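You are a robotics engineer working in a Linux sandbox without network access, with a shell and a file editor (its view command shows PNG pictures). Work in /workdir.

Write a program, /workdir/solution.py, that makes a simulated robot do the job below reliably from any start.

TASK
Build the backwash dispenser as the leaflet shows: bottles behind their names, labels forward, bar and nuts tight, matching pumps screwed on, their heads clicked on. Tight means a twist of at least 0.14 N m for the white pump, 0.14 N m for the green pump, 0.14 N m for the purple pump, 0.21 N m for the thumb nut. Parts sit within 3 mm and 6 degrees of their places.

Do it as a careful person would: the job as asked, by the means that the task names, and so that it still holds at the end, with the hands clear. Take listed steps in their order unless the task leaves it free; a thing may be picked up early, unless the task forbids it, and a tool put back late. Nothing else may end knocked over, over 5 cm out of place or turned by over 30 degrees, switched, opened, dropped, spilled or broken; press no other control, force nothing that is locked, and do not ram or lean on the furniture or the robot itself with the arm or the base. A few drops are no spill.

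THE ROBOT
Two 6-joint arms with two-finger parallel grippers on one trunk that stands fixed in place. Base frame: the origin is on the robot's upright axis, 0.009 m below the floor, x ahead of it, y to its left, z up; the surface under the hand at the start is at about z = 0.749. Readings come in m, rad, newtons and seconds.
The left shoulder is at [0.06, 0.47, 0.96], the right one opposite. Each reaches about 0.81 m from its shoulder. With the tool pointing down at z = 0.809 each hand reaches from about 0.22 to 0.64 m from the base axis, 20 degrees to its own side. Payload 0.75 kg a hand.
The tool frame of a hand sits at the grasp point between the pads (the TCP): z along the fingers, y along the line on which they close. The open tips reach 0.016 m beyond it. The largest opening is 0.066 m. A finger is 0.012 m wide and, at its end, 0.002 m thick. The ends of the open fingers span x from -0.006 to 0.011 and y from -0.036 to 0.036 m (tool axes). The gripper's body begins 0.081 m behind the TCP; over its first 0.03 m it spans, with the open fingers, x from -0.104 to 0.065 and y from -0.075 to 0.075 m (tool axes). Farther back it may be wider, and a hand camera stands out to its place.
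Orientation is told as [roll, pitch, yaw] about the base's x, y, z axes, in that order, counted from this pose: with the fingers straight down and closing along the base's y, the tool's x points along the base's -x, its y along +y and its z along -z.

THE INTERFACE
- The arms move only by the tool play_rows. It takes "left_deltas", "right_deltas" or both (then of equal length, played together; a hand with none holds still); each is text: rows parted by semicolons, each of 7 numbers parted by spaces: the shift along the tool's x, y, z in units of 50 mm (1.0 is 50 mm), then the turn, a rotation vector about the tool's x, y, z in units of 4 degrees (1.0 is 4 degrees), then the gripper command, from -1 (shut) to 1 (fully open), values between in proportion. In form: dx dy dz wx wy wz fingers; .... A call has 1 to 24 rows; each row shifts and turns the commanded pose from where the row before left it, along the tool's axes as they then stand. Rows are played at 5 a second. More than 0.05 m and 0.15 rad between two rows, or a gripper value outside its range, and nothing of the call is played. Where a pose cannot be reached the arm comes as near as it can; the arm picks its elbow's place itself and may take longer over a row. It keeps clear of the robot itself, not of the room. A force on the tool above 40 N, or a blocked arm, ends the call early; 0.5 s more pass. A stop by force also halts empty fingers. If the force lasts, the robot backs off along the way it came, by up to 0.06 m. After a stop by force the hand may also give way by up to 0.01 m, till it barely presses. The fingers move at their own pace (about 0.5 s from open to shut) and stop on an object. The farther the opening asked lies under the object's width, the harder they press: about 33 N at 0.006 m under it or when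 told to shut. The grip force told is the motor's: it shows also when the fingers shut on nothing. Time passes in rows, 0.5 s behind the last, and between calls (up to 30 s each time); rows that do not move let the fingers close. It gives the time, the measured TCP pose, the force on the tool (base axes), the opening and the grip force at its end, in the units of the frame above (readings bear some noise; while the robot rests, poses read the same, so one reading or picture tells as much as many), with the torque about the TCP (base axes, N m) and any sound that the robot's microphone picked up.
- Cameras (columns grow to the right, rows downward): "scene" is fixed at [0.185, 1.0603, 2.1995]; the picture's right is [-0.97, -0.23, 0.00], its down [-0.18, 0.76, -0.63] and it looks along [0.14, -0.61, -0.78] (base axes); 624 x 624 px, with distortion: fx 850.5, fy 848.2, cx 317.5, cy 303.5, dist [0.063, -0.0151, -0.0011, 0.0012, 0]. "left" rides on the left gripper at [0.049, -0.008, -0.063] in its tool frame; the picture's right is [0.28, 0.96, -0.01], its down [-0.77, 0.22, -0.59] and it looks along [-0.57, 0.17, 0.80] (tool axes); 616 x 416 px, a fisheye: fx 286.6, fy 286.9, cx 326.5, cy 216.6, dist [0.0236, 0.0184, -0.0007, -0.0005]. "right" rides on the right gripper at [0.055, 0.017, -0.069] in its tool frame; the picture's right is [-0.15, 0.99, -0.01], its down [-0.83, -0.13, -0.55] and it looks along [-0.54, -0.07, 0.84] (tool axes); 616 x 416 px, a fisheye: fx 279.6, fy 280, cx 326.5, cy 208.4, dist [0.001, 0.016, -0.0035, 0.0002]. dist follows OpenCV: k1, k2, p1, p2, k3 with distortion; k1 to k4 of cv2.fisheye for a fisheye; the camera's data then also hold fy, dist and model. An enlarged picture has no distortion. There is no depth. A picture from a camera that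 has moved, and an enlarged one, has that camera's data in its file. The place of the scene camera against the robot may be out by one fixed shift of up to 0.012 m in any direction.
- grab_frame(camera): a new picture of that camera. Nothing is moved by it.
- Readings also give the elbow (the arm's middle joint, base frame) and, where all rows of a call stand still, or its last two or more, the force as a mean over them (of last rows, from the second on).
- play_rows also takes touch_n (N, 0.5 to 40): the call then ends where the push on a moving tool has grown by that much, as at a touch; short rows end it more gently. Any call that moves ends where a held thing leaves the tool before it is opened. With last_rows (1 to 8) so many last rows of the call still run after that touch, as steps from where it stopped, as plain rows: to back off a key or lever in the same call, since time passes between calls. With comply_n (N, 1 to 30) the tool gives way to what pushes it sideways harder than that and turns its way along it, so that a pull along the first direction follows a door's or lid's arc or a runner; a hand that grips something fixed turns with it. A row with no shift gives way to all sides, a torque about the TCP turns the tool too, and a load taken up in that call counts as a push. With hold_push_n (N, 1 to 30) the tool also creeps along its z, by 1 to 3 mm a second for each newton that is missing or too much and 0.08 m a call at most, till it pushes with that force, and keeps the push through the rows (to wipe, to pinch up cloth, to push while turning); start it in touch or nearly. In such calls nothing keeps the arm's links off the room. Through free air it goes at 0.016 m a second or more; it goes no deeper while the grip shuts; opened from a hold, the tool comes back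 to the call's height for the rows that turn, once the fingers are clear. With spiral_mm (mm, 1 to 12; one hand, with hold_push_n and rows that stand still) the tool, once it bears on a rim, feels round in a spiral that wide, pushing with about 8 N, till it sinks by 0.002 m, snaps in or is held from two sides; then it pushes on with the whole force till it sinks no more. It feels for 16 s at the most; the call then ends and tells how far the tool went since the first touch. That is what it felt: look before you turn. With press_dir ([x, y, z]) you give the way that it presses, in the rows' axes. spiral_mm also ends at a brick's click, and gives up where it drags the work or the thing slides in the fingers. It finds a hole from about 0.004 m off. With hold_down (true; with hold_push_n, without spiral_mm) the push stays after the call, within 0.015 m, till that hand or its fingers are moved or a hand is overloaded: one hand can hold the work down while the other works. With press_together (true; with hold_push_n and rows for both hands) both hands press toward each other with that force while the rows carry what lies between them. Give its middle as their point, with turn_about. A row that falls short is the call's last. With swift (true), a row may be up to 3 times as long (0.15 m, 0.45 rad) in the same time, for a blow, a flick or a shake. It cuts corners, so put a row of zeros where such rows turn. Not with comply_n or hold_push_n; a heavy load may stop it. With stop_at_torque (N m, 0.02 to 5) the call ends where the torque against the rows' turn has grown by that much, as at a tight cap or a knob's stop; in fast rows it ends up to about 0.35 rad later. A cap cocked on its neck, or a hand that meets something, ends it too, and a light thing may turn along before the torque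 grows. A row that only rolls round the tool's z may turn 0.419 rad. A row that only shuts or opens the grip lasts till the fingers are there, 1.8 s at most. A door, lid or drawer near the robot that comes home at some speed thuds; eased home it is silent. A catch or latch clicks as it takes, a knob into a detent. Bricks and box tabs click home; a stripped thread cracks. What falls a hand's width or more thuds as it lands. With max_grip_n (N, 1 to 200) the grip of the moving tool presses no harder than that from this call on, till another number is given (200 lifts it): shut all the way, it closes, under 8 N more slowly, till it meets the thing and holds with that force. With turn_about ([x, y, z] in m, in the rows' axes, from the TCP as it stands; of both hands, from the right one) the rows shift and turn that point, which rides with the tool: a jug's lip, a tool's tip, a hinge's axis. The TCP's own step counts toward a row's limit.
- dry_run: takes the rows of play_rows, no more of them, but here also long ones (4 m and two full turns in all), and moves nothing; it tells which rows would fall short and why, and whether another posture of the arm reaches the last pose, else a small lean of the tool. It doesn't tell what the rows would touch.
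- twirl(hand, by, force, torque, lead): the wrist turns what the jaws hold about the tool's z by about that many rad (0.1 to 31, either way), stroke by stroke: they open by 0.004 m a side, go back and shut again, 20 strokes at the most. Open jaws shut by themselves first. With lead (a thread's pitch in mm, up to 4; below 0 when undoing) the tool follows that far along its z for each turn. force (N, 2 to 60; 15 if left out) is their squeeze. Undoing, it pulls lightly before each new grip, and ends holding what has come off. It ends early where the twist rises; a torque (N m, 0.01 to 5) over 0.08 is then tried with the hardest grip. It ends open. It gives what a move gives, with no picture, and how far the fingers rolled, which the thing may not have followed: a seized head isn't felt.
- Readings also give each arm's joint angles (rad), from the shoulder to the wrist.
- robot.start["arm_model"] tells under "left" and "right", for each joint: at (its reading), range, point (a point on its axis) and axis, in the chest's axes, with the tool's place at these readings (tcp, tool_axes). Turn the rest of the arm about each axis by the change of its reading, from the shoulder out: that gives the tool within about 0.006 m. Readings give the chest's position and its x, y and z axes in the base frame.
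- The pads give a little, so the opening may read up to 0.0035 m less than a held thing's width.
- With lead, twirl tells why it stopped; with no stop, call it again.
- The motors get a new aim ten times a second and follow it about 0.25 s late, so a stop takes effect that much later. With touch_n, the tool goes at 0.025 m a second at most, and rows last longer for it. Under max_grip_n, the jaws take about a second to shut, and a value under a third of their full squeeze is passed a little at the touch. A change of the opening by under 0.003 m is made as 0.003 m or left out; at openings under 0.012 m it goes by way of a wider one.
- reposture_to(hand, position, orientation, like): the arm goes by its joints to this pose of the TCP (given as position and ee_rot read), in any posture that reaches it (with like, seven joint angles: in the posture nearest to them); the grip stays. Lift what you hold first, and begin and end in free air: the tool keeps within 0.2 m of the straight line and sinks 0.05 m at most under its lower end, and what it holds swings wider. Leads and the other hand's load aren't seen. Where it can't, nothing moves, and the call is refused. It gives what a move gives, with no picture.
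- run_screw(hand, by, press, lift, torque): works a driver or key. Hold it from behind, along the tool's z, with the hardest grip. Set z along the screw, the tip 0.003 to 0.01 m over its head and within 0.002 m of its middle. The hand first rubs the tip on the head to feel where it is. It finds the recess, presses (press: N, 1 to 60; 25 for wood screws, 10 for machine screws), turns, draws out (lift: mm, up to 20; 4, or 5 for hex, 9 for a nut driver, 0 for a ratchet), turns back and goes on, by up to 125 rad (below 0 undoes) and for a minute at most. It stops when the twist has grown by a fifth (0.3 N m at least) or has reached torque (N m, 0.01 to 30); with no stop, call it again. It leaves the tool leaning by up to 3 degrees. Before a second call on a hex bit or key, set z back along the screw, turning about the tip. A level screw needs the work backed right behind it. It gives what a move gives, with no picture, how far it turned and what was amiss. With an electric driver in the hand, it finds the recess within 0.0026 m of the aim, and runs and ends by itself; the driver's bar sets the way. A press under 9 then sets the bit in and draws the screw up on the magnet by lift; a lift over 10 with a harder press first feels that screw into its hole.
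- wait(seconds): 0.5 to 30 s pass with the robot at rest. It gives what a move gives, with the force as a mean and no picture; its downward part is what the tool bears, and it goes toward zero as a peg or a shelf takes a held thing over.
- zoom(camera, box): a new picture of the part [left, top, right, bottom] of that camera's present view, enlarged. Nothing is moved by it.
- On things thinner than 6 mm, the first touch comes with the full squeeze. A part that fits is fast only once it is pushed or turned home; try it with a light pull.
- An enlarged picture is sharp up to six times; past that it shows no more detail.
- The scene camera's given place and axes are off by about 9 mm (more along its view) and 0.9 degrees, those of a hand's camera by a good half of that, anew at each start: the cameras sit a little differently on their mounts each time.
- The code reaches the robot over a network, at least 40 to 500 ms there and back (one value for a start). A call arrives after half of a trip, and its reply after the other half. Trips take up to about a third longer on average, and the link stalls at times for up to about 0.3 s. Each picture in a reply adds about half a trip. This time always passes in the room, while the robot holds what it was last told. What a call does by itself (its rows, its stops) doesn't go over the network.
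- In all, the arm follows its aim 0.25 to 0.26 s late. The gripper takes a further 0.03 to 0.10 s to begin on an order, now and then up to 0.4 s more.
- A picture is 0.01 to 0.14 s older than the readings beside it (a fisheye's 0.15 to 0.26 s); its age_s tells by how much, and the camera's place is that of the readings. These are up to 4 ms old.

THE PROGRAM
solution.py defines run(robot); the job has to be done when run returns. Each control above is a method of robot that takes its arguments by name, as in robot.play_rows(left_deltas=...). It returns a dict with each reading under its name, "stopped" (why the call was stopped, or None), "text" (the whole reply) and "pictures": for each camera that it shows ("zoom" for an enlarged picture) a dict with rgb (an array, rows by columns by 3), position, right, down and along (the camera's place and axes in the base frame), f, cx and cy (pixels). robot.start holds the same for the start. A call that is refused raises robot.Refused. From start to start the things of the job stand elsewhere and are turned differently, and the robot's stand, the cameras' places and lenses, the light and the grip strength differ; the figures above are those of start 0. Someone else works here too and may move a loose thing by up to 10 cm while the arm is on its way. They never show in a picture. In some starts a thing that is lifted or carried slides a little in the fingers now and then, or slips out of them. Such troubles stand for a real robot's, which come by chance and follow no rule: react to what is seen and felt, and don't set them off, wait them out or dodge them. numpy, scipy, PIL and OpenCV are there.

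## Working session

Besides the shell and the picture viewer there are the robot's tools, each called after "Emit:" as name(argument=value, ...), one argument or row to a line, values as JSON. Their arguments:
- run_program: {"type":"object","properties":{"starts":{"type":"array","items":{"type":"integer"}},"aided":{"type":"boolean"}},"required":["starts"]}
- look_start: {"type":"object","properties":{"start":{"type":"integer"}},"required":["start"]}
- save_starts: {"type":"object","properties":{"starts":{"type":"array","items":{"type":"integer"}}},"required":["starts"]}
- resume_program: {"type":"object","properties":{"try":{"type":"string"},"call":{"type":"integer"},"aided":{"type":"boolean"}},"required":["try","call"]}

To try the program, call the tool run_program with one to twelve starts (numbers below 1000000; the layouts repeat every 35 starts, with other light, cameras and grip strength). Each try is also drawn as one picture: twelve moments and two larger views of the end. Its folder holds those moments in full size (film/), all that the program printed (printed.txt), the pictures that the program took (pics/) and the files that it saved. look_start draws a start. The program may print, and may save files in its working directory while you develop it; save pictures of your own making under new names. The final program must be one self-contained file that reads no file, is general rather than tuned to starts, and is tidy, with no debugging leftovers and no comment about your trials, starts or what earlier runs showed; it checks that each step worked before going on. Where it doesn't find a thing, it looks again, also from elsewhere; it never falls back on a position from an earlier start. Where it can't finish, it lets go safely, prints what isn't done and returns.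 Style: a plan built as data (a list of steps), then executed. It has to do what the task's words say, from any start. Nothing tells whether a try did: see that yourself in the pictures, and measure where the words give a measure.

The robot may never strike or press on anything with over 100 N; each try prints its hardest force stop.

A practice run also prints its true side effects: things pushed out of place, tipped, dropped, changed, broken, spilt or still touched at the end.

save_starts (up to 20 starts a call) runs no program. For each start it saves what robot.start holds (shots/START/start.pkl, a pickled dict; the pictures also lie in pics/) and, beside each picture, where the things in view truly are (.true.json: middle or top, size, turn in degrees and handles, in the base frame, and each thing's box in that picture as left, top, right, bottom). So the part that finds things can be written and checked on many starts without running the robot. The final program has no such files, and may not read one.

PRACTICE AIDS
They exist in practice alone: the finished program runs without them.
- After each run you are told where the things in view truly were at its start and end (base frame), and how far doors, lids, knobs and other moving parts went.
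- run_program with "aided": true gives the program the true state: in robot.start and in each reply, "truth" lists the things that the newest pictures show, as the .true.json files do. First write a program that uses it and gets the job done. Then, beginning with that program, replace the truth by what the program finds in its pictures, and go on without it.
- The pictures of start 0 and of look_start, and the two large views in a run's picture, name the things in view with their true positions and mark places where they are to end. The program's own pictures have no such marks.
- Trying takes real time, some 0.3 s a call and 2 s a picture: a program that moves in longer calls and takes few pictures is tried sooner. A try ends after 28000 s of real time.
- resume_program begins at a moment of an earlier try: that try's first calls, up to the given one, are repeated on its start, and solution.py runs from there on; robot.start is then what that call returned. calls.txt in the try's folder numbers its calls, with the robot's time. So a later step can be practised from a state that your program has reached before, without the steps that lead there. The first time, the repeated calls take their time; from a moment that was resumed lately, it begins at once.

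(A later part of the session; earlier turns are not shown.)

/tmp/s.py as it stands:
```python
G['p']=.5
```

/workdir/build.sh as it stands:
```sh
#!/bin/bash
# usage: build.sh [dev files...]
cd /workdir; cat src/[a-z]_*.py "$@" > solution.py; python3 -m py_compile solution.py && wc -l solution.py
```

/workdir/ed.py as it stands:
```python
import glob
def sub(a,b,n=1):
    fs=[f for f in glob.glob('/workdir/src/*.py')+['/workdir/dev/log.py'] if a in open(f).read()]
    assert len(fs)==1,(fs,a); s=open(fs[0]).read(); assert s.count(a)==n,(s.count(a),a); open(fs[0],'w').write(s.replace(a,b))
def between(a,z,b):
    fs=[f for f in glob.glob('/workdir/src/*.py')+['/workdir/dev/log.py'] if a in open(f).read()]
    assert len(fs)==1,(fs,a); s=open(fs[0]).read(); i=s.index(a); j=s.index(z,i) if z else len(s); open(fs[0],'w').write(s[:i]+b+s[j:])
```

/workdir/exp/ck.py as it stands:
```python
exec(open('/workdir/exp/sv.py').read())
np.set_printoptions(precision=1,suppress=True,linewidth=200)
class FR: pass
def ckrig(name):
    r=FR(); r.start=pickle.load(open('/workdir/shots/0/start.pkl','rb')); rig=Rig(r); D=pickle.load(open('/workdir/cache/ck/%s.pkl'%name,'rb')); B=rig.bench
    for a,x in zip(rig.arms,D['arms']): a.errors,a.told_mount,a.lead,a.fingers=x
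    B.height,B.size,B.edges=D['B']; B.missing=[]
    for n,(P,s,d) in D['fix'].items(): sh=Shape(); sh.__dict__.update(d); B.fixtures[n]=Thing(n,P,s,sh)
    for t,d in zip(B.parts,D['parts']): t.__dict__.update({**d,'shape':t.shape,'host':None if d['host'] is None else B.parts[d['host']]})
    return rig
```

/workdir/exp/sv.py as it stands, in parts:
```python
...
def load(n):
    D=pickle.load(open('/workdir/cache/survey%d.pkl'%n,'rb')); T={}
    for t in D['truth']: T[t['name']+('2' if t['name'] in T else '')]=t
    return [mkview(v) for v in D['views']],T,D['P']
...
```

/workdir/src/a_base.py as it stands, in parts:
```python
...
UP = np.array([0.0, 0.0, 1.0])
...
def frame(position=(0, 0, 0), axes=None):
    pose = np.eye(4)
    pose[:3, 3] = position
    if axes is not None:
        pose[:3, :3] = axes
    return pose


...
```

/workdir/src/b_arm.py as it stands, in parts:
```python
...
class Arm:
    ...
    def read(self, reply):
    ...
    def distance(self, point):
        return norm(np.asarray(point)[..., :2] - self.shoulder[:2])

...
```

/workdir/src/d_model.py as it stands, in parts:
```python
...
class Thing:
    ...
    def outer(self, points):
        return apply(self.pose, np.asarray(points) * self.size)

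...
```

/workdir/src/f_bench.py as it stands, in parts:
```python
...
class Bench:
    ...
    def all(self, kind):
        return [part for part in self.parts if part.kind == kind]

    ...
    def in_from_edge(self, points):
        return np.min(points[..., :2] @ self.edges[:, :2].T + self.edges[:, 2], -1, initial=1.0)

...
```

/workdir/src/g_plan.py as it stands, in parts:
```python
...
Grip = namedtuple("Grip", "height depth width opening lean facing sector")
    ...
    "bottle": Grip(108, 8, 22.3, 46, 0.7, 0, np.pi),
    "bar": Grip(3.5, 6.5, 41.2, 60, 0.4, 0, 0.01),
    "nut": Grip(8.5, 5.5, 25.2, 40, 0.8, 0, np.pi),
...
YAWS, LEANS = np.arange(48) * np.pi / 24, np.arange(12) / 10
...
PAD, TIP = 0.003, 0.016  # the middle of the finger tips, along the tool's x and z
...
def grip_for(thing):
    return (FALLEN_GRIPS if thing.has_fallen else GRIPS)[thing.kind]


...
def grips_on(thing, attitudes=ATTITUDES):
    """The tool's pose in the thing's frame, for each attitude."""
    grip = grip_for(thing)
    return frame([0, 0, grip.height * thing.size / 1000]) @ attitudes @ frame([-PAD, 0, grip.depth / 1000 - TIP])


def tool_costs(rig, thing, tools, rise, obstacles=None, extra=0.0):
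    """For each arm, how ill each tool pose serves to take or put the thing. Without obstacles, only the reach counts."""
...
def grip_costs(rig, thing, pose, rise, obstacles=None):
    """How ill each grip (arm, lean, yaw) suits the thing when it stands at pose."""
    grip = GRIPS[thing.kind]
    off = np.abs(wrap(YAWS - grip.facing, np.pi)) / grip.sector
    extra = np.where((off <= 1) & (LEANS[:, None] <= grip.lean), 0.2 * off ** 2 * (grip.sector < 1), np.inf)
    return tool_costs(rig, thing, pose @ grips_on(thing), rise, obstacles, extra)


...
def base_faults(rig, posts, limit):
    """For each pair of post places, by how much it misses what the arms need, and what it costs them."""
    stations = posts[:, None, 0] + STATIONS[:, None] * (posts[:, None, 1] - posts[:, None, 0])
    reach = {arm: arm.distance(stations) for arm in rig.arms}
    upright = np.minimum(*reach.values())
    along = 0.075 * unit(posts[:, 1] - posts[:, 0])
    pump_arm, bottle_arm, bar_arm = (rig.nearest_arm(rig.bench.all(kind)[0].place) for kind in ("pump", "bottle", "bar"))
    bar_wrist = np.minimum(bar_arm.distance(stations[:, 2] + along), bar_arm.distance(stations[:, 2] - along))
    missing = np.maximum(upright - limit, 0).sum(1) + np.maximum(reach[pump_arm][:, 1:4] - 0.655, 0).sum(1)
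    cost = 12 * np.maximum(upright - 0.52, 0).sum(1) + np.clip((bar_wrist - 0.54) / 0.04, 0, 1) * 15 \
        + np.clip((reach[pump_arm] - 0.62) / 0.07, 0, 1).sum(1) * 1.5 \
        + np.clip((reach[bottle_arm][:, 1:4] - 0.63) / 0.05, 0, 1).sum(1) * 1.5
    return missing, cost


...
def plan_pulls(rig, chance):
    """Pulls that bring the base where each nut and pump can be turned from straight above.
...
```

Emit:
run_program(
  starts=[51,53,55,60,61,63,66,67],
  aided=true,
)

```text
start 51: the program ran to its end; ended at 786 s after 542 calls; force stops 0; side effects: none; picture: runs/042_start51/film.png
truly, at the start (base frame, m): dispenser base middle [0.409, -0.109, 0.804], turned 142.0 degrees; white shampoo bottle middle [0.433, 0.118, 0.803], turned -92.0 degrees; green conditioner bottle middle [0.472, 0.239, 0.803], turned -39.0 degrees; purple toner bottle middle [0.407, 0.33, 0.803], turned -131.0 degrees; locking bar middle [0.29, 0.212, 0.76], turned 102.0 degrees; white pump middle [0.605, -0.351, 0.819], turned 24.0 degrees; white pump head middle [0.417, -0.304, 0.755], turned 13.0 degrees; green pump middle [0.616, -0.23, 0.819], turned 125.0 degrees; green pump head middle [0.471, -0.351, 0.755], turned -30.0 degrees; purple pump middle [0.611, -0.29, 0.819], turned 152.0 degrees; purple pump head middle [0.43, -0.452, 0.755], turned -75.0 degrees; thumb nut middle [0.294, -0.313, 0.752], turned -62.0 degrees; thumb nut middle [0.413, -0.517, 0.752], turned -126.0 degrees; bar rest middle [0.288, 0.215, 0.751], turned -98.0 degrees; leaflet middle [0.691, 0.054, 0.881], turned -71.0 degrees; pump stand middle [0.611, -0.29, 0.794], turned -95.0 degrees
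truly, at the end (base frame, m): dispenser base middle [0.369, -0.055, 0.804], turned 147.0 degrees; white shampoo bottle middle [0.431, -0.094, 0.814], turned 149.0 degrees; green conditioner bottle middle [0.369, -0.055, 0.814], turned 147.0 degrees; purple toner bottle middle [0.364, 0.052, 0.781], turned 116.0 degrees; locking bar middle [0.29, 0.212, 0.76], turned 102.0 degrees; white pump middle [0.605, -0.351, 0.819], turned 24.0 degrees; white pump head middle [0.417, -0.304, 0.755], turned 13.0 degrees; green pump middle [0.616, -0.23, 0.819], turned 125.0 degrees; green pump head middle [0.471, -0.351, 0.755], turned -30.0 degrees; purple pump middle [0.611, -0.29, 0.819], turned 152.0 degrees; purple pump head middle [0.43, -0.452, 0.755], turned -75.0 degrees; thumb nut middle [0.294, -0.313, 0.752], turned -62.0 degrees; thumb nut middle [0.413, -0.517, 0.752], turned -126.0 degrees
While trying to stand the green bottle behind its name: the green bottle slipped out of the fingers.
While trying to stand the purple bottle behind its name: the purple bottle slipped out of the fingers.
Stopped: the purple bottle is nowhere to be seen. Not done: stand the purple bottle behind its name; lay the locking bar on; screw thumb nut 1 tight; screw thumb nut 2 tight; screw the white pump tight; screw the green pump tight; screw the purple pump tight; click the white head on; click the green head on; click the purple head on

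start 53: the program ran to its end; ended at 1177 s after 749 calls; force stops 0; side effects: none; picture: runs/042_start53/film.png
truly, at the start (base frame, m): dispenser base middle [0.481, -0.073, 0.793], turned 164.0 degrees; white shampoo bottle middle [0.622, 0.25, 0.792], turned -111.0 degrees; green conditioner bottle middle [0.535, 0.328, 0.792], turned -12.0 degrees; purple toner bottle middle [0.492, 0.142, 0.792], turned -70.0 degrees; locking bar middle [0.347, 0.284, 0.751], turned -68.0 degrees; white pump middle [0.569, -0.323, 0.807], turned 78.0 degrees; white pump head middle [0.438, -0.489, 0.747], turned 24.0 degrees; green pump middle [0.597, -0.435, 0.807], turned -126.0 degrees; green pump head middle [0.436, -0.239, 0.747], turned 120.0 degrees; purple pump middle [0.583, -0.379, 0.807], turned 102.0 degrees; purple pump head middle [0.46, -0.419, 0.747], turned -117.0 degrees; thumb nut middle [0.305, -0.234, 0.744], turned 77.0 degrees; thumb nut middle [0.343, -0.278, 0.744], turned -37.0 degrees; pump stand middle [0.583, -0.379, 0.784], turned -76.0 degrees; bar rest middle [0.352, 0.281, 0.743], turned -56.0 degrees
truly, at the end (base frame, m): dispenser base middle [0.338, -0.036, 0.793], turned 116.0 degrees; white shampoo bottle middle [0.303, 0.055, 0.791], turned 140.0 degrees; green conditioner bottle middle [0.535, 0.328, 0.792], turned -12.0 degrees; purple toner bottle middle [0.492, 0.142, 0.792], turned -70.0 degrees; locking bar middle [0.347, 0.285, 0.751], turned -67.0 degrees; white pump middle [0.569, -0.323, 0.807], turned 78.0 degrees; white pump head middle [0.438, -0.489, 0.747], turned 24.0 degrees; green pump middle [0.597, -0.435, 0.807], turned -126.0 degrees; green pump head middle [0.436, -0.239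, 0.747], turned 120.0 degrees; purple pump middle [0.583, -0.379, 0.807], turned 102.0 degrees; purple pump head middle [0.46, -0.419, 0.747], turned -117.0 degrees; thumb nut middle [0.305, -0.234, 0.744], turned 77.0 degrees; thumb nut middle [0.343, -0.278, 0.744], turned -37.0 degrees
While trying to stand the white bottle behind its name: the white bottle slipped out of the fingers.
While trying to stand the white bottle behind its name: no grip gets at the fallen white bottle.
While trying to stand the white bottle behind its name: no grip gets at the fallen white bottle.
While trying to stand the white bottle behind its name: no grip gets at the fallen white bottle.
While trying to stand the white bottle behind its name: no grip gets at the fallen white bottle.
While trying to stand the white bottle behind its name: no grip gets at the fallen white bottle.
While trying to stand the white bottle behind its name: no grip gets at the fallen white bottle.
While trying to stand the white bottle behind its name: no grip gets at the fallen white bottle.
Stopped: too many tries went wrong. Not done: stand the white bottle behind its name; stand the green bottle behind its name; stand the purple bottle behind its name; lay the locking bar on; screw thumb nut 1 tight; screw thumb nut 2 tight; screw the white pump tight; screw the green pump tight; screw the purple pump tight; click the white head on; click the green head on; click the purple head on

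start 55: the program ran to its end; ended at 2421 s after 1582 calls; force stops 0; side effects: bw pump white was dropped, not set down; picture: runs/042_start55/film.png
truly, at the start (base frame, m): dispenser base middle [0.438, -0.057, 0.789], turned -4.0 degrees; white shampoo bottle middle [0.578, 0.185, 0.788], turned -70.0 degrees; green conditioner bottle middle [0.703, 0.295, 0.788], turned -124.0 degrees; purple toner bottle middle [0.587, 0.325, 0.788], turned -64.0 degrees; locking bar middle [0.431, 0.297, 0.747], turned -116.0 degrees; white pump middle [0.563, -0.216, 0.804], turned -127.0 degrees; white pump head middle [0.448, -0.271, 0.742], turned 157.0 degrees; green pump middle [0.558, -0.274, 0.804], turned -80.0 degrees; green pump head middle [0.344, -0.353, 0.742], turned 93.0 degrees; purple pump middle [0.553, -0.332, 0.804], turned 174.0 degrees; purple pump head middle [0.379, -0.254, 0.742], turned -68.0 degrees; thumb nut middle [0.342, -0.17, 0.739], turned -103.0 degrees; thumb nut middle [0.499, -0.406, 0.739], turned -115.0 degrees; pump stand middle [0.558, -0.274, 0.78], turned -95.0 degrees; bar rest middle [0.435, 0.297, 0.738], turned -134.0 degrees; leaflet middle [0.735, -0.159, 0.859], turned -95.0 degrees
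truly, at the end (base frame, m): dispenser base middle [0.335, -0.042, 0.789], turned 81.0 degrees; white shampoo bottle middle [0.324, -0.111, 0.799], turned 81.0 degrees; green conditioner bottle middle [0.335, -0.041, 0.799], turned 81.0 degrees; purple toner bottle middle [0.346, 0.027, 0.799], turned 81.0 degrees; locking bar middle [0.334, -0.043, 0.832], turned 81.0 degrees; white pump middle [0.418, -0.101, 0.748], turned -114.0 degrees; white pump head middle [0.448, -0.271, 0.742], turned 157.0 degrees; green pump middle [0.621, -0.143, 0.748], turned 169.0 degrees; green pump head middle [0.344, -0.353, 0.742], turned 93.0 degrees; purple pump middle [0.346, 0.027, 0.819], turned -177.0 degrees; purple pump head middle [0.356, 0.026, 0.877], turned 82.0 degrees; thumb nut middle [0.355, 0.086, 0.842], turned -164.0 degrees; thumb nut middle [0.315, -0.17, 0.842], turned 85.0 degrees
While trying to bring the base within reach: the nut is not where it was.
While trying to stand the green bottle behind its name: the green bottle slipped out of the fingers.
While trying to stand the purple bottle behind its name: the purple bottle slipped out of the fingers.
While trying to screw the white pump tight: the white pump slipped out of the fingers.
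While trying to screw the green pump tight: the green pump slipped out of the fingers.
While trying to screw the green pump tight: no grip gets at the fallen green pump.
While trying to screw the green pump tight: no grip gets at the fallen green pump.
While trying to screw the green pump tight: no grip gets at the fallen green pump.
While trying to screw the green pump tight: no grip gets at the fallen green pump.
While trying to screw the green pump tight: no grip gets at the fallen green pump.
While trying to screw the green pump tight: no grip gets at the fallen green pump.
While trying to screw the green pump tight: no grip gets at the fallen green pump.
While trying to screw the purple pump tight: the purple pump slipped out of the fingers.

start 60: the program ran to its end; ended at 1130 s after 802 calls; force stops 0; side effects: none; picture: runs/042_start60/film.png
truly, at the start (base frame, m): dispenser base middle [0.503, -0.137, 0.795], turned -31.0 degrees; white shampoo bottle middle [0.604, 0.064, 0.794], turned -137.0 degrees; green conditioner bottle middle [0.675, 0.186, 0.794], turned 114.0 degrees; purple toner bottle middle [0.646, 0.323, 0.794], turned -100.0 degrees; locking bar middle [0.483, 0.145, 0.745], turned 77.0 degrees; white pump middle [0.579, -0.376, 0.812], turned 121.0 degrees; white pump head middle [0.418, -0.29, 0.742], turned -106.0 degrees; green pump middle [0.588, -0.443, 0.812], turned -103.0 degrees; green pump head middle [0.397, -0.422, 0.742], turned -110.0 degrees; purple pump middle [0.57, -0.31, 0.812], turned 54.0 degrees; purple pump head middle [0.386, -0.49, 0.742], turned 111.0 degrees; thumb nut middle [0.473, -0.267, 0.738], turned -74.0 degrees; thumb nut middle [0.33, -0.242, 0.738], turned -83.0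 degrees; bar rest middle [0.478, 0.143, 0.736], turned -113.0 degrees; pump stand middle [0.579, -0.376, 0.784], turned -82.0 degrees
truly, at the end (base frame, m): dispenser base middle [0.437, -0.112, 0.795], turned -64.0 degrees; white shampoo bottle middle [0.402, -0.039, 0.807], turned -64.0 degrees; green conditioner bottle middle [0.437, -0.113, 0.807], turned -65.0 degrees; purple toner bottle middle [0.472, -0.185, 0.807], turned -65.0 degrees; locking bar middle [0.548, 0.377, 0.733], turned 180.0 degrees; white pump middle [0.579, -0.376, 0.812], turned 121.0 degrees; white pump head middle [0.447, -0.387, 0.742], turned 8.0 degrees; green pump middle [0.588, -0.443, 0.812], turned -103.0 degrees; green pump head middle [0.397, -0.422, 0.742], turned -110.0 degrees; purple pump middle [0.57, -0.31, 0.812], turned 54.0 degrees; purple pump head middle [0.386, -0.49, 0.742], turned 111.0 degrees; thumb nut middle [0.398, -0.374, 0.738], turned -89.0 degrees; thumb nut middle [0.333, -0.241, 0.738], turned -83.0 degrees
While trying to bring the base within reach: the nut slipped out of the fingers.
While trying to stand the purple bottle behind its name: the purple bottle slipped out of the fingers.
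Stopped: no grip takes the bar to its seat. Not done: lay the locking bar on; screw thumb nut 1 tight; screw thumb nut 2 tight; screw the white pump tight; screw the green pump tight; screw the purple pump tight; click the white head on; click the green head on; click the purple head on

start 61: the program ran to its end; ended at 1836 s after 1240 calls; force stops 0; side effects: none; picture: runs/042_start61/film.png
truly, at the start (base frame, m): dispenser base middle [0.456, -0.101, 0.792], turned -91.0 degrees; white shampoo bottle middle [0.379, 0.195, 0.79], turned -25.0 degrees; green conditioner bottle middle [0.413, 0.34, 0.79], turned -83.0 degrees; purple toner bottle middle [0.502, 0.096, 0.79], turned 99.0 degrees; locking bar middle [0.286, 0.188, 0.749], turned 84.0 degrees; white pump middle [0.475, -0.381, 0.806], turned -178.0 degrees; white pump head middle [0.308, -0.349, 0.744], turned -61.0 degrees; green pump middle [0.505, -0.496, 0.806], turned -7.0 degrees; green pump head middle [0.277, -0.463, 0.744], turned -128.0 degrees; purple pump middle [0.49, -0.439, 0.806], turned -130.0 degrees; purple pump head middle [0.375, -0.395, 0.744], turned 127.0 degrees; thumb nut middle [0.262, -0.229, 0.74], turned -63.0 degrees; thumb nut middle [0.359, -0.271, 0.74], turned 109.0 degrees; pump stand middle [0.49, -0.439, 0.782], turned -75.0 degrees; bar rest middle [0.289, 0.189, 0.74], turned -89.0 degrees
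truly, at the end (base frame, m): dispenser base middle [0.336, -0.028, 0.792], turned -106.0 degrees; white shampoo bottle middle [0.356, 0.04, 0.802], turned -106.0 degrees; green conditioner bottle middle [0.336, -0.029, 0.802], turned -106.0 degrees; purple toner bottle middle [0.317, -0.097, 0.802], turned -106.0 degrees; locking bar middle [0.337, -0.029, 0.835], turned -106.0 degrees; white pump middle [0.355, 0.041, 0.834], turned -35.0 degrees; white pump head middle [0.308, -0.349, 0.744], turned -61.0 degrees; green pump middle [0.336, -0.029, 0.822], turned 177.0 degrees; green pump head middle [0.326, -0.026, 0.88], turned -108.0 degrees; purple pump middle [0.317, -0.097, 0.822], turned 52.0 degrees; purple pump head middle [0.307, -0.094, 0.88], turned -107.0 degrees; thumb nut middle [0.372, 0.099, 0.845], turned 84.0 degrees; thumb nut middle [0.3, -0.155, 0.845], turned 144.0 degrees
While trying to bring the base within reach: the nut slipped out of the fingers.
While trying to screw the white pump tight: the white pump slipped out of the fingers.

start 63: the program ran to its end; ended at 1137 s after 727 calls; force stops 0; side effects: none; picture: runs/042_start63/film.png
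truly, at the start (base frame, m): dispenser base middle [0.468, -0.074, 0.806], turned -3.0 degrees; white shampoo bottle middle [0.52, 0.372, 0.805], turned -75.0 degrees; green conditioner bottle middle [0.572, 0.254, 0.805], turned 68.0 degrees; purple toner bottle middle [0.612, 0.122, 0.805], turned -116.0 degrees; locking bar middle [0.403, 0.145, 0.764], turned 77.0 degrees; white pump middle [0.587, -0.328, 0.821], turned 23.0 degrees; white pump head middle [0.444, -0.193, 0.76], turned -76.0 degrees; green pump middle [0.578, -0.386, 0.821], turned 158.0 degrees; green pump head middle [0.433, -0.408, 0.76], turned -94.0 degrees; purple pump middle [0.596, -0.271, 0.821], turned 60.0 degrees; purple pump head middle [0.319, -0.38, 0.76], turned -101.0 degrees; thumb nut middle [0.494, -0.246, 0.756], turned -70.0 degrees; thumb nut middle [0.293, -0.258, 0.756], turned -95.0 degrees; bar rest middle [0.4, 0.147, 0.755], turned -105.0 degrees; pump stand middle [0.587, -0.328, 0.797], turned -99.0 degrees; leaflet middle [0.775, 0.043, 0.881], turned -96.0 degrees
truly, at the end (base frame, m): dispenser base middle [0.292, -0.045, 0.806], turned 91.0 degrees; white shampoo bottle middle [0.293, -0.116, 0.816], turned 91.0 degrees; green conditioner bottle middle [0.292, -0.046, 0.816], turned 91.0 degrees; purple toner bottle middle [0.352, 0.108, 0.785], turned -13.0 degrees; locking bar middle [0.403, 0.145, 0.764], turned 77.0 degrees; white pump middle [0.587, -0.328, 0.821], turned 23.0 degrees; white pump head middle [0.442, -0.312, 0.76], turned 0.0 degrees; green pump middle [0.578, -0.386, 0.821], turned 158.0 degrees; green pump head middle [0.433, -0.408, 0.76], turned -94.0 degrees; purple pump middle [0.596, -0.271, 0.821], turned 60.0 degrees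; purple pump head middle [0.319, -0.38, 0.76], turned -101.0 degrees; thumb nut middle [0.494, -0.246, 0.756], turned -70.0 degrees; thumb nut middle [0.392, -0.327, 0.756], turned -117.0 degrees
While trying to stand the white bottle behind its name: the white bottle slipped out of the fingers.
While trying to stand the green bottle behind its name: the green bottle slipped out of the fingers.
While trying to stand the purple bottle behind its name: the purple bottle slipped out of the fingers.
Stopped: the purple bottle is nowhere to be seen. Not done: stand the purple bottle behind its name; lay the locking bar on; screw thumb nut 1 tight; screw thumb nut 2 tight; screw the white pump tight; screw the green pump tight; screw the purple pump tight; click the white head on; click the green head on; click the purple head on

start 66: the program ran to its end; ended at 1235 s after 773 calls; force stops 0; side effects: none; picture: runs/042_start66/film.png
truly, at the start (base frame, m): dispenser base middle [0.519, 0.004, 0.813], turned -177.0 degrees; white shampoo bottle middle [0.614, 0.421, 0.811], turned -67.0 degrees; green conditioner bottle middle [0.602, 0.317, 0.811], turned 170.0 degrees; purple toner bottle middle [0.524, 0.39, 0.811], turned -71.0 degrees; locking bar middle [0.43, 0.353, 0.763], turned 124.0 degrees; white pump middle [0.659, -0.281, 0.829], turned -113.0 degrees; white pump head middle [0.447, -0.127, 0.759], turned 111.0 degrees; green pump middle [0.638, -0.344, 0.829], turned 132.0 degrees; green pump head middle [0.539, -0.196, 0.759], turned -72.0 degrees; purple pump middle [0.68, -0.219, 0.829], turned -131.0 degrees; purple pump head middle [0.511, -0.262, 0.759], turned -85.0 degrees; thumb nut middle [0.482, -0.374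, 0.756], turned 9.0 degrees; thumb nut middle [0.433, -0.237, 0.756], turned -92.0 degrees; bar rest middle [0.432, 0.357, 0.754], turned -74.0 degrees; pump stand middle [0.659, -0.281, 0.801], turned -109.0 degrees
truly, at the end (base frame, m): dispenser base middle [0.365, 0.015, 0.813], turned 96.0 degrees; white shampoo bottle middle [0.373, -0.065, 0.824], turned 97.0 degrees; green conditioner bottle middle [0.365, 0.014, 0.824], turned 95.0 degrees; purple toner bottle middle [0.355, 0.086, 0.831], turned 96.0 degrees; locking bar middle [0.43, 0.353, 0.763], turned 124.0 degrees; white pump middle [0.659, -0.281, 0.829], turned -113.0 degrees; white pump head middle [0.381, -0.238, 0.759], turned 165.0 degrees; green pump middle [0.638, -0.344, 0.829], turned 132.0 degrees; green pump head middle [0.539, -0.196, 0.759], turned -72.0 degrees; purple pump middle [0.68, -0.219, 0.829], turned -131.0 degrees; purple pump head middle [0.511, -0.262, 0.759], turned -85.0 degrees; thumb nut middle [0.482, -0.374, 0.756], turned 9.0 degrees; thumb nut middle [0.433, -0.237, 0.756], turned -92.0 degrees
While trying to stand the green bottle behind its name: the green bottle slipped out of the fingers.
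While trying to stand the purple bottle behind its name: the purple bottle slipped out of the fingers.
Stopped: the purple bottle is nowhere to be seen. Not done: stand the purple bottle behind its name; lay the locking bar on; screw thumb nut 1 tight; screw thumb nut 2 tight; screw the white pump tight; screw the green pump tight; screw the purple pump tight; click the white head on; click the green head on; click the purple head on

start 67: the program ran to its end; ended at 1682 s after 1035 calls; force stops 0; side effects: none; picture: runs/042_start67/film.png
truly, at the start (base frame, m): dispenser base middle [0.485, -0.047, 0.804], turned 20.0 degrees; white shampoo bottle middle [0.583, 0.234, 0.803], turned -88.0 degrees; green conditioner bottle middle [0.601, 0.318, 0.803], turned -125.0 degrees; purple toner bottle middle [0.605, 0.432, 0.803], turned -119.0 degrees; locking bar middle [0.424, 0.261, 0.755], turned 81.0 degrees; white pump middle [0.631, -0.335, 0.82], turned -125.0 degrees; white pump head middle [0.513, -0.243, 0.751], turned -13.0 degrees; green pump middle [0.65, -0.399, 0.82], turned -1.0 degrees; green pump head middle [0.45, -0.417, 0.751], turned -56.0 degrees; purple pump middle [0.613, -0.272, 0.82], turned -75.0 degrees; purple pump head middle [0.359, -0.335, 0.751], turned 154.0 degrees; thumb nut middle [0.338, -0.269, 0.747], turned -39.0 degrees; thumb nut middle [0.323, -0.208, 0.747], turned -104.0 degrees; pump stand middle [0.631, -0.335, 0.793], turned -74.0 degrees; bar rest middle [0.426, 0.256, 0.746], turned -111.0 degrees
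truly, at the end (base frame, m): dispenser base middle [0.376, -0.056, 0.804], turned 113.0 degrees; white shampoo bottle middle [0.468, 0.236, 0.781], turned -144.0 degrees; green conditioner bottle middle [0.601, 0.318, 0.803], turned -125.0 degrees; purple toner bottle middle [0.605, 0.432, 0.803], turned -119.0 degrees; locking bar middle [0.426, 0.255, 0.755], turned 83.0 degrees; white pump middle [0.631, -0.335, 0.82], turned -125.0 degrees; white pump head middle [0.529, -0.389, 0.751], turned 23.0 degrees; green pump middle [0.65, -0.399, 0.82], turned -1.0 degrees; green pump head middle [0.45, -0.417, 0.751], turned -56.0 degrees; purple pump middle [0.613, -0.272, 0.82], turned -75.0 degrees; purple pump head middle [0.359, -0.335, 0.751], turned 154.0 degrees; thumb nut middle [0.338, -0.269, 0.747], turned -39.0 degrees; thumb nut middle [0.428, -0.314, 0.747], turned -116.0 degrees
While trying to bring the base within reach: the bar slipped out of the fingers.
While trying to bring the base within reach: the nut slipped out of the fingers.
While trying to stand the white bottle behind its name: the white bottle slipped out of the fingers.
While trying to stand the white bottle behind its name: no grip gets at the fallen white bottle.
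While trying to stand the white bottle behind its name: no grip gets at the fallen white bottle.
While trying to stand the white bottle behind its name: no grip gets at the fallen white bottle.
While trying to stand the white bottle behind its name: no grip gets at the fallen white bottle.
While trying to stand the white bottle behind its name: no grip gets at the fallen white bottle.
While trying to stand the white bottle behind its name: no grip gets at the fallen white bottle.
While trying to stand the white bottle behind its name: no grip gets at the fallen white bottle.
Stopped: too many tries went wrong. Not done: stand the white bottle behind its name; stand the green bottle behind its name; stand the purple bottle behind its name; lay the locking bar on; screw thumb nut 1 tight; screw thumb nut 2 tight; screw the white pump tight; screw the green pump tight; screw the purple pump tight; click the white head on; click the green head on; click the purple head on
```

```bash
cd /workdir; for s in 51 53 55 60 61 63 66 67; do echo "== $s"; W=130 N=12 ./lg 042 $s 0 3000 'DROP|GIVEUP truth|found.*t[1-9][0-9]' | awk '!s[$2$3$4]++'; done; ls runs/042_start51/film | tail -4; ls runs/042_start51/pics | tail -3
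```

```text
== 51
217 DROP green bottle [469. 237.2 1004.9]
248 found green bottle [386.4 260.9 771.] y150.8 t87.5 s0.979
437 DROP purple bottle [215.6 -81.6 1002.5]
541 GIVEUP truth T[364 52 781] y116 t117
== 53
174 DROP white bottle [333.1 62.6 1017.5]
253 found white bottle [340. 117. 762.6] y21.4 t91.9 s0.923
748 GIVEUP truth T[303 55 791] y140 t90
== 55
347 DROP green bottle [639.4 271.9 974.1]
376 found green bottle [623.6 629.4 756.8] y-58.7 t89.4 s0.940
578 DROP purple bottle [341.6 25.8 887.4]
960 DROP white pump [340.2 -94.2 993.7]
1065 GIVEUP truth T[406 -113 750] y156 t73
1090 DROP green pump [322. -29.6 990.4]
1121 found green pump [625.3 -120.7 747.9] y-100.2 t90.2 s0.940
1270 GIVEUP truth T[621 -143 748] y169 t90
1295 DROP purple pump [427.9 -86.1 971.5]
1328 found purple pump [432.4 -158.4 748.] y-30.3 t90.8 s0.940
== 60
79 DROP nut [331.5 -240.1 781.1]
533 DROP purple bottle [554.3 100.6 916.5]
== 61
164 DROP nut [419.1 -173.8 788.8]
764 DROP white pump [351.8 39.6 910.8]
870 GIVEUP truth T[355 41 834] y-35 t8
== 63
295 DROP white bottle [388.6 114.5 994.5]
326 found white bottle [313.8 194.4 776.7] y-126.7 t90.3 s0.937
511 DROP green bottle [527.4 198.1 976.4]
620 DROP purple bottle [461.6 106.9 926.8]
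726 GIVEUP truth T[352 108 785] y-13 t104
== 66
481 DROP green bottle [426.3 52.4 1035.2]
512 found green bottle [431.7 112.8 775.5] y10.0 t89.7 s1.061
668 DROP purple bottle [349. 92.2 988.8]
772 GIVEUP truth T[355 86 831] y96 t9
== 67
82 DROP bar [416. 259.5 915.6]
269 DROP nut [445.1 -348.6 887.7]
436 DROP white bottle [486. 74. 904.4]
539 found white bottle [407.9 -200.5 769.2] y-93.4 t92.8 s1.070
1034 GIVEUP truth T[468 236 781] y-144 t81
08_498s.png
09_687s.png
10_763s.png
11_786s.png
591_scene.png
592_scene.json
592_scene.png
```

```bash
cd /workdir && cat > exp/crop.py <<'E'
import sys,glob,json,cv2,numpy as np
# crop.py out half size  run:x,y,z[:lastpic] ...
def crops(run,c,half,size,last=10**9,n=2,span=14):
    fs=sorted(glob.glob('/workdir/runs/%s/pics/*.json'%run),key=lambda f:int(f.split('/')[-1].split('_')[0])); fs=[f for f in fs if int(f.split('/')[-1].split('_')[0])<=last and 'zoom' in f][-span:]; out=[]
    for f in fs:
        d=json.load(open(f)); im=cv2.imread(f[:-4]+'png'); p=(c-np.array(d['position']))@np.array([d['right'],d['down'],d['along']]).T; x=p[:2]/p[2]*d['f']+[d['cx'],d['cy']]; h=half*d['f']/p[2]
        if p[2]>0 and (x>.4*h).all() and (x<im.shape[0]-.4*h).all():
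            k=size/2/h; out.append((-h,tuple(d['position']),cv2.warpAffine((255*(im/255.)**.8).astype(np.uint8),np.array([[k,0,-(x[0]-h)*k],[0,k,-(x[1]-h)*k]]),(size,size),flags=cv2.INTER_CUBIC)))
    o=list({e[1]:e[2] for e in sorted(out,key=lambda e:e[0])}.values())[:n]
    return o+[np.zeros((size,size,3),np.uint8)]*(n-len(o))
if __name__=='__main__':
    cols=[]
    for a in sys.argv[4:]:
        r,c,*l=a.split(':'); cols.append(np.vstack(crops(r,np.array(c.split(','),float)/1e3,float(sys.argv[2]),int(sys.argv[3]),*map(int,l))))
    cv2.imwrite(sys.argv[1],np.hstack(cols))
E
ls runs/042_start51/pics | tail -12 | tr '\n' ' '; python3 exp/crop.py v/c.png .1 270 042_start51:364,52,781 042_start53:303,55,791 042_start63:352,108,785 042_start66:355,86,831 042_start67:468,236,781; for r in 55 61; do ls runs/042_start$r/pics | grep scene.png | sort -n | tr '\n' ' '; done
```

```text
587_zoom.json 587_zoom.png 588_zoom.json 588_zoom.png 589_zoom.json 589_zoom.png 590_zoom.json 590_zoom.png 591_scene.json 591_scene.png 592_scene.json 592_scene.png 000_scene.png 1128_scene.png 1336_scene.png 1651_scene.png 000_scene.png 930_scene.png 1305_scene.png 
```

View /workdir/v/c.png

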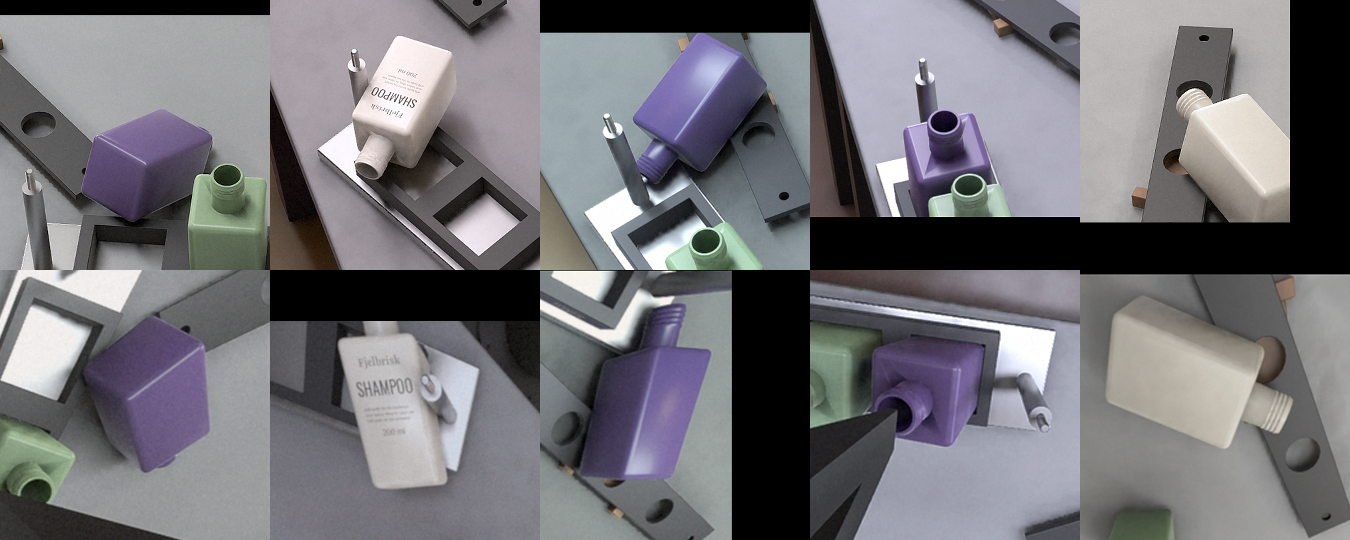

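Emit:
save_starts(
  starts=[51,53,55,60,61,63,66,67],
)

```text
shots/51: start.pkl, pics/000_scene.true.json, pics/000_right.true.json, pics/000_left.true.json
shots/53: start.pkl, pics/000_scene.true.json, pics/000_right.true.json, pics/000_left.true.json
shots/55: start.pkl, pics/000_scene.true.json, pics/000_right.true.json, pics/000_left.true.json
shots/60: start.pkl, pics/000_scene.true.json, pics/000_right.true.json, pics/000_left.true.json
shots/61: start.pkl, pics/000_scene.true.json, pics/000_right.true.json, pics/000_left.true.json
shots/63: start.pkl, pics/000_scene.true.json, pics/000_right.true.json, pics/000_left.true.json
shots/66: start.pkl, pics/000_scene.true.json, pics/000_right.true.json, pics/000_left.true.json
shots/67: start.pkl, pics/000_scene.true.json, pics/000_right.true.json, pics/000_left.true.json
```

```bash
cd /workdir && head -3 runs/042_start51/calls.txt | cut -c1-200; grep -n zoom runs/042_start51/calls.txt | sed -n '1,2p;$p' | cut -c1-200; cat runs/042_start51/pics/590_zoom.json | tr -d ' \n' | cut -c1-500; echo; ls runs/042_start51/pics | grep zoom.png | wc -l; grep -c zoom runs/042_start51/calls.txt; W=170 N=14 ./lg 042 60 60 3000 'STEP (2|7)|pick bar|tow'; df -h . | tail -1
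```

```text
1 3.4 s play_rows
2 6.6 s play_rows
3 6.7 s zoom
3:3 6.7 s zoom
5:5 9.4 s zoom
540:540 780.2 s zoom
{"position":[-0.002,-0.8361,1.8896],"right":[0.8817,-0.4718,0.0],"down":[-0.3663,-0.6847,-0.6301],"along":[0.2973,0.5556,-0.7765],"f":3457.3,"cx":393.2,"cy":891.3,"age_s":0.124}

152
152
61 STEP 2 bring the base within reach cpu26
111 STEP 2 bring the base within reach cpu32
186 pick bar left lean 0.0 cost 22.1 r 0.53->0.49 to [545. 400. 732.7] y180.0 t0.0
230 tow 1 [371.7 -61.5] [364.5 55.2]
273 tow 0 [585.3 -185.6] [499.1 -246.4]
659 STEP 7 lay the locking bar on cpu64
659 pick bar left lean 0.0 cost 20.5 r 0.49->0.49 to [545. 400. 732.7] y180.0 t0.0
694 pick bar left lean 0.0 cost 20.5 r 0.49->0.49 to [545. 400. 732.7] y180.0 t0.0
728 pick bar left lean 0.0 cost 20.5 r 0.49->0.49 to [545. 375. 732.7] y180.0 t0.0
764 pick bar left lean 0.0 cost 20.5 r 0.49->0.49 to [545. 375. 732.7] y180.0 t0.0
/dev/vda        252G  6.2G   75G   8% /
```

```bash
cd /workdir && grep -E "STEP [23]" runs/042_start60/log.txt; cat >> exp/ck.py <<'E'
def topview(rig,extra=(),k=500):
    B=rig.bench; X,Y=np.meshgrid(np.arange(.85,0,-1/k),np.arange(.65,-.65,-1/k),indexing='ij'); P=np.stack([X,Y,X*0+B.height+.008],-1); im=np.full(X.shape+(3,),255,np.uint8)
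    im[B.in_from_edge(P)<0]=200
    for a in rig.arms: im[np.abs(a.distance(P)-.55)<.6/k]=(255,150,0)
    for t in B.things+list(extra): im[np.minimum(t.distance(P),t.distance(P+UP*.008))<.001]={'bottle':(0,150,0),'bar':(0,0,0),'nut':(0,0,255),'head':(255,0,255),'base':(150,80,80)}.get(t.kind,(90,150,190))
    return im
E
sed -i "s#open('/workdir/shots/0/start.pkl','rb')#open(([f for f in ['/workdir/shots/%s/start.pkl'%name.split('_')[0]] if glob.glob(f)]+['/workdir/shots/0/start.pkl'])[0],'rb')#; s/B.height,B.size,B.edges=D/rig.scene.errors=D['scene']; B.height,B.size,B.edges=D/" exp/ck.py; ls -t cache/ck/60_* | head -12 | tr '\n' ' '
```

```text
61/111 STEP 2 bring the base within reach cpu26
111/209 STEP 2 bring the base within reach cpu32
308/477 STEP 3 read the names on the base cpu52
cache/ck/60_959.9.pkl cache/ck/60_829.1.pkl cache/ck/60_744.1.pkl cache/ck/60_613.2.pkl cache/ck/60_486.0.pkl cache/ck/60_477.2.pkl cache/ck/60_208.8.pkl cache/ck/60_111.2.pkl cache/ck/60_892.5.pkl cache/ck/60_755.5.pkl cache/ck/60_611.2.pkl cache/ck/60_483.9.pkl 
```

```bash
cd /workdir && cat > exp/t6.py <<'E'
exec(open('/workdir/exp/ck.py').read())
ims=[]
for n in sys.argv[1:]:
    rig=ckrig(n); t=time.time(); pulls,way,gh=plan_pulls(rig,rig.chance); print([(p.end,p.start*1e3,p.goal*1e3) for p in pulls],*way,time.time()-t,base_faults(rig,gh[-1].outer([[-.138,0,0],[.138,0,0]])[None,:,:2],.55)); ims.append(topview(rig,gh[-1:]))
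cv2.imwrite('/workdir/v/c.png',np.hstack(ims))
E
python3 exp/t6.py 60_111.2 60_477.2
```

```text
[(np.int64(1), array([371.9, -61.5]), array([390.8,  19.2])), (np.int64(0), array([ 599.2, -192.6]), array([ 471.3, -252.5])), (np.int64(0), array([ 471.3, -252.5]), array([ 361. , -253.7]))] bar nut nut white head 3.759246587753296 (array([0.]), array([17.6]))
[] 4.582252502441406 (array([0.]), array([18.6]))
```

View /workdir/v/c.png

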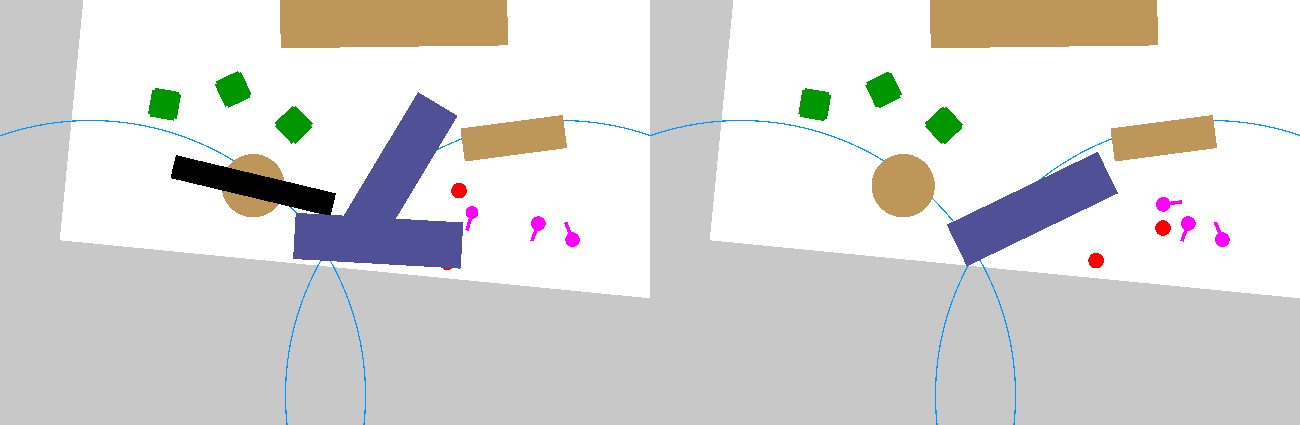

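```bash
cd /workdir && cat > /tmp/e.py <<'E'
from ed import *
sub('''"bar": Grip(3.5, 6.5, 41.2, 60, 0.4, 0, 0.01),''','''"bar": Grip(3.5, 6.5, 41.2, 60, 0.6, 0, 0.01),''')
sub('''    """The tool's pose in the thing's frame, for each attitude."""
    grip = grip_for(thing)
    return frame([0, 0, grip.height * thing.size / 1000]) @ attitudes @ frame([-PAD, 0, grip.depth / 1000 - TIP])
''','''    """The tool's pose in the thing's frame, for each attitude. A hand that leans far takes the bar off its middle."""
    grip = grip_for(thing)
    grips = frame([0, 0, grip.height * thing.size / 1000]) @ attitudes @ frame([-PAD, 0, grip.depth / 1000 - TIP])
    if thing.kind == "bar":
        grips[..., 0, 3] -= 0.3 * (grips[..., 0, 2] - np.clip(grips[..., 0, 2], -0.3, 0.3))
    return grips
''')
sub('''    return tool_costs(rig, thing, pose @ grips_on(thing), rise, obstacles, extra)''','''    extra += 4 * np.maximum(LEANS[:, None] - 0.3, 0) * (thing.kind == "bar")
    return tool_costs(rig, thing, pose @ grips_on(thing), rise, obstacles, extra)''')
sub('''np.clip((bar_wrist - 0.54) / 0.04, 0, 1) * 15''','''np.clip((bar_wrist - 0.54) / 0.1, 0, 1) * 20''')
E
PYTHONPATH=. python3 /tmp/e.py; echo "G['stop']=8" > /tmp/s.py; ./build.sh dev/log.py /tmp/s.py
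```

```text
2499 solution.py
```

Emit:
resume_program(
  try="042_start60",
  call=659,
  aided=true,
)

```text
start 60: the program ran to its end; ended at 1086 s after 101 calls; force stops 0; side effects: none; picture: runs/044_start60/film.png
truly, at the start (base frame, m): dispenser base middle [0.503, -0.137, 0.795], turned -31.0 degrees; white shampoo bottle middle [0.604, 0.064, 0.794], turned -137.0 degrees; green conditioner bottle middle [0.675, 0.186, 0.794], turned 114.0 degrees; purple toner bottle middle [0.646, 0.323, 0.794], turned -100.0 degrees; locking bar middle [0.483, 0.145, 0.745], turned 77.0 degrees; white pump middle [0.579, -0.376, 0.812], turned 121.0 degrees; white pump head middle [0.418, -0.29, 0.742], turned -106.0 degrees; green pump middle [0.588, -0.443, 0.812], turned -103.0 degrees; green pump head middle [0.397, -0.422, 0.742], turned -110.0 degrees; purple pump middle [0.57, -0.31, 0.812], turned 54.0 degrees; purple pump head middle [0.386, -0.49, 0.742], turned 111.0 degrees; thumb nut middle [0.473, -0.267, 0.738], turned -74.0 degrees; thumb nut middle [0.33, -0.242, 0.738], turned -83.0 degrees; bar rest middle [0.478, 0.143, 0.736], turned -113.0 degrees; pump stand middle [0.579, -0.376, 0.784], turned -82.0 degrees
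truly, at the end (base frame, m): dispenser base middle [0.437, -0.112, 0.795], turned -64.0 degrees; white shampoo bottle middle [0.402, -0.039, 0.807], turned -64.0 degrees; green conditioner bottle middle [0.437, -0.113, 0.807], turned -65.0 degrees; purple toner bottle middle [0.472, -0.185, 0.807], turned -65.0 degrees; locking bar middle [0.438, -0.112, 0.845], turned 116.0 degrees; white pump middle [0.579, -0.376, 0.812], turned 121.0 degrees; white pump head middle [0.447, -0.387, 0.742], turned 8.0 degrees; green pump middle [0.588, -0.443, 0.812], turned -103.0 degrees; green pump head middle [0.397, -0.422, 0.742], turned -110.0 degrees; purple pump middle [0.57, -0.31, 0.812], turned 54.0 degrees; purple pump head middle [0.386, -0.49, 0.742], turned 111.0 degrees; thumb nut middle [0.398, -0.374, 0.738], turned -89.0 degrees; thumb nut middle [0.333, -0.241, 0.738], turned -83.0 degrees
```

```bash
cd /workdir && W=230 ./lg 043 60 0 3000 | grep -v ' J [^l]'
```

```text
awk: fatal: cannot open file `/workdir/runs/043_start60/log.txt' for reading: No such file or directory
```

```bash
cd /workdir && W=200 ./lg 044 60 0 3000 | grep -v ' J [^l]'
```

```text
659 resume /workdir/cache/ck/60_959.9.pkl
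663 STEP 7 lay the locking bar on cpu1
663 pick bar left lean 0.2 cost 4.4 r 0.49->0.55 to [570. 275. 732.7] y180.0 t0.0
669 fit#1 bar 0.78 [1.4 -0.8 0.9 0. 0. -1.2] [546.1 400. 732.4] y179.9 t0.0 T[548 402 733] y180 t0
681 lower m12.0 2.6/23.0 0.6/18.3 0.8/16.6 0.4/14.5 0.9/12.5 1.4/11.5 0.6/10.2 0.8/8.6 0.6/6.0 0.4/3.6 1.0/0.8 0.9/-0.5 F [3.1 0. 3.2]
682 grasp w44.7 g30 [546.7 400.9 750.] T[548 403 734] y180 t0
685 fit#2 bar 0.87 [0.3 0.2 -0.4 -1.2 -7.9 2.] [546.5 400.9 761.6] y-180.0 t0.4 T[548 402 763] y180 t0
689 fit#3 bar 0.86 [0.1 0. -0.1 -1.6 -0.2 -0.3] [571.4 274.7 771.9] y-179.7 t0.3 T[574 276 773] y-180 t0
696 lower m0.0 1.4/23.5 0.1/15.2 1.0/10.7 1.2/7.9 1.1/3.6 0.8/1.9 0.1/0.3 F [7.2 -4.1 0.7]
700 fit#4 bar 0.75 [0.1 0.3 1.6 0. 0. 0.8] [570. 275.4 734.3] y179.8 t0.0 T[572 277 733] y180 t0
700 pick bar left lean 0.5 cost 3.6 r 0.55->0.69 to [433.9 -111.7 842.8] y115.8 t0.0
704 fit#5 bar 0.75 [-1.3 0. -2. 0. 0. 1.2] [568.7 275.4 732.3] y179.9 t0.0 T[572 277 733] y180 t0
716 lower m12.0 1.3/22.5 1.3/18.6 1.8/13.9 0.6/13.8 0.6/12.7 2.9/11.9 0.5/10.2 1.5/8.8 0.4/6.5 1.2/3.2 1.0/0.6 1.3/-0.5 F [-4.8 4.1 5.9]
717 grasp w44.7 g30 [514.6 272.9 751.4] T[572 274 734] y-180 t0
720 fit#6 bar 0.86 [1.6 0.8 0.9 -2.9 -12.9 8.6] [568.7 273.3 762.] y-179.7 t0.4 T[571 274 763] y-180 t0
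722 fit#7 base 0.77 [-1. -1.5 -0. 0. 0. -0.1] [432.9 -113.3 731.9] y-64.2 t0.0 T[437 -112 795] y-64 t0
723 fit#8 bar 0.86 [-0.1 0.1 -0. 0.2 -0.4 0.] [457.8 24.8 904.6] y115.9 t1.3 T[462 27 907] y116 t1
730 fit#9 base 0.75 [0.2 -0.1 -0.2 0. 0. 2.] [433.1 -113.3 731.7] y-64.1 t0.0 T[437 -112 795] y-64 t0
730 fit#10 base 0.76 [0. -0. 0. 0. 0. 0.8] [433.2 -113.4 731.7] y-64.0 t0.0 T[437 -112 795] y-64 t0
731 fit#11 bar 0.85 [0. -0. -0.1 0.8 2.1 -0.5] [433.9 -113.9 900.6] y116.0 t0.1 T[438 -112 904] y116 t0
750 lower m30.1 0.3/44.8 0.3/39.1 0.3/37.6 0.4/34.4 0.2/33.1 0.1/31.4 0.4/30.1 0.4/28.0 0.8/25.8 0.9/25.7 0.6/21.4 0.7/17.4 0.2/15.1 0.5/13.5 0.2/10.5 0.3/6.5 0.3/3.8 0.6/1.0 0.9/0.3 F [3.5 -3.7 3.5]
754 fit#12 base 0.68 [0.2 -0.2 0.1 0. 0. 0.] [433.4 -113.6 731.8] y-64.0 t0.0 T[437 -112 795] y-64 t0
755 fit#13 bar 0.83 [0.1 0.1 -0.3 -5.2 5.9 0.2] [433.7 -114. 841.5] y116.1 t0.5 T[438 -112 845] y116 t0
755 seated bar True [0.3 -0.5 -1.1 -5.4 6.7 2.3]
760 J locking bar [0.4 0.8 0.5] -180 0
```

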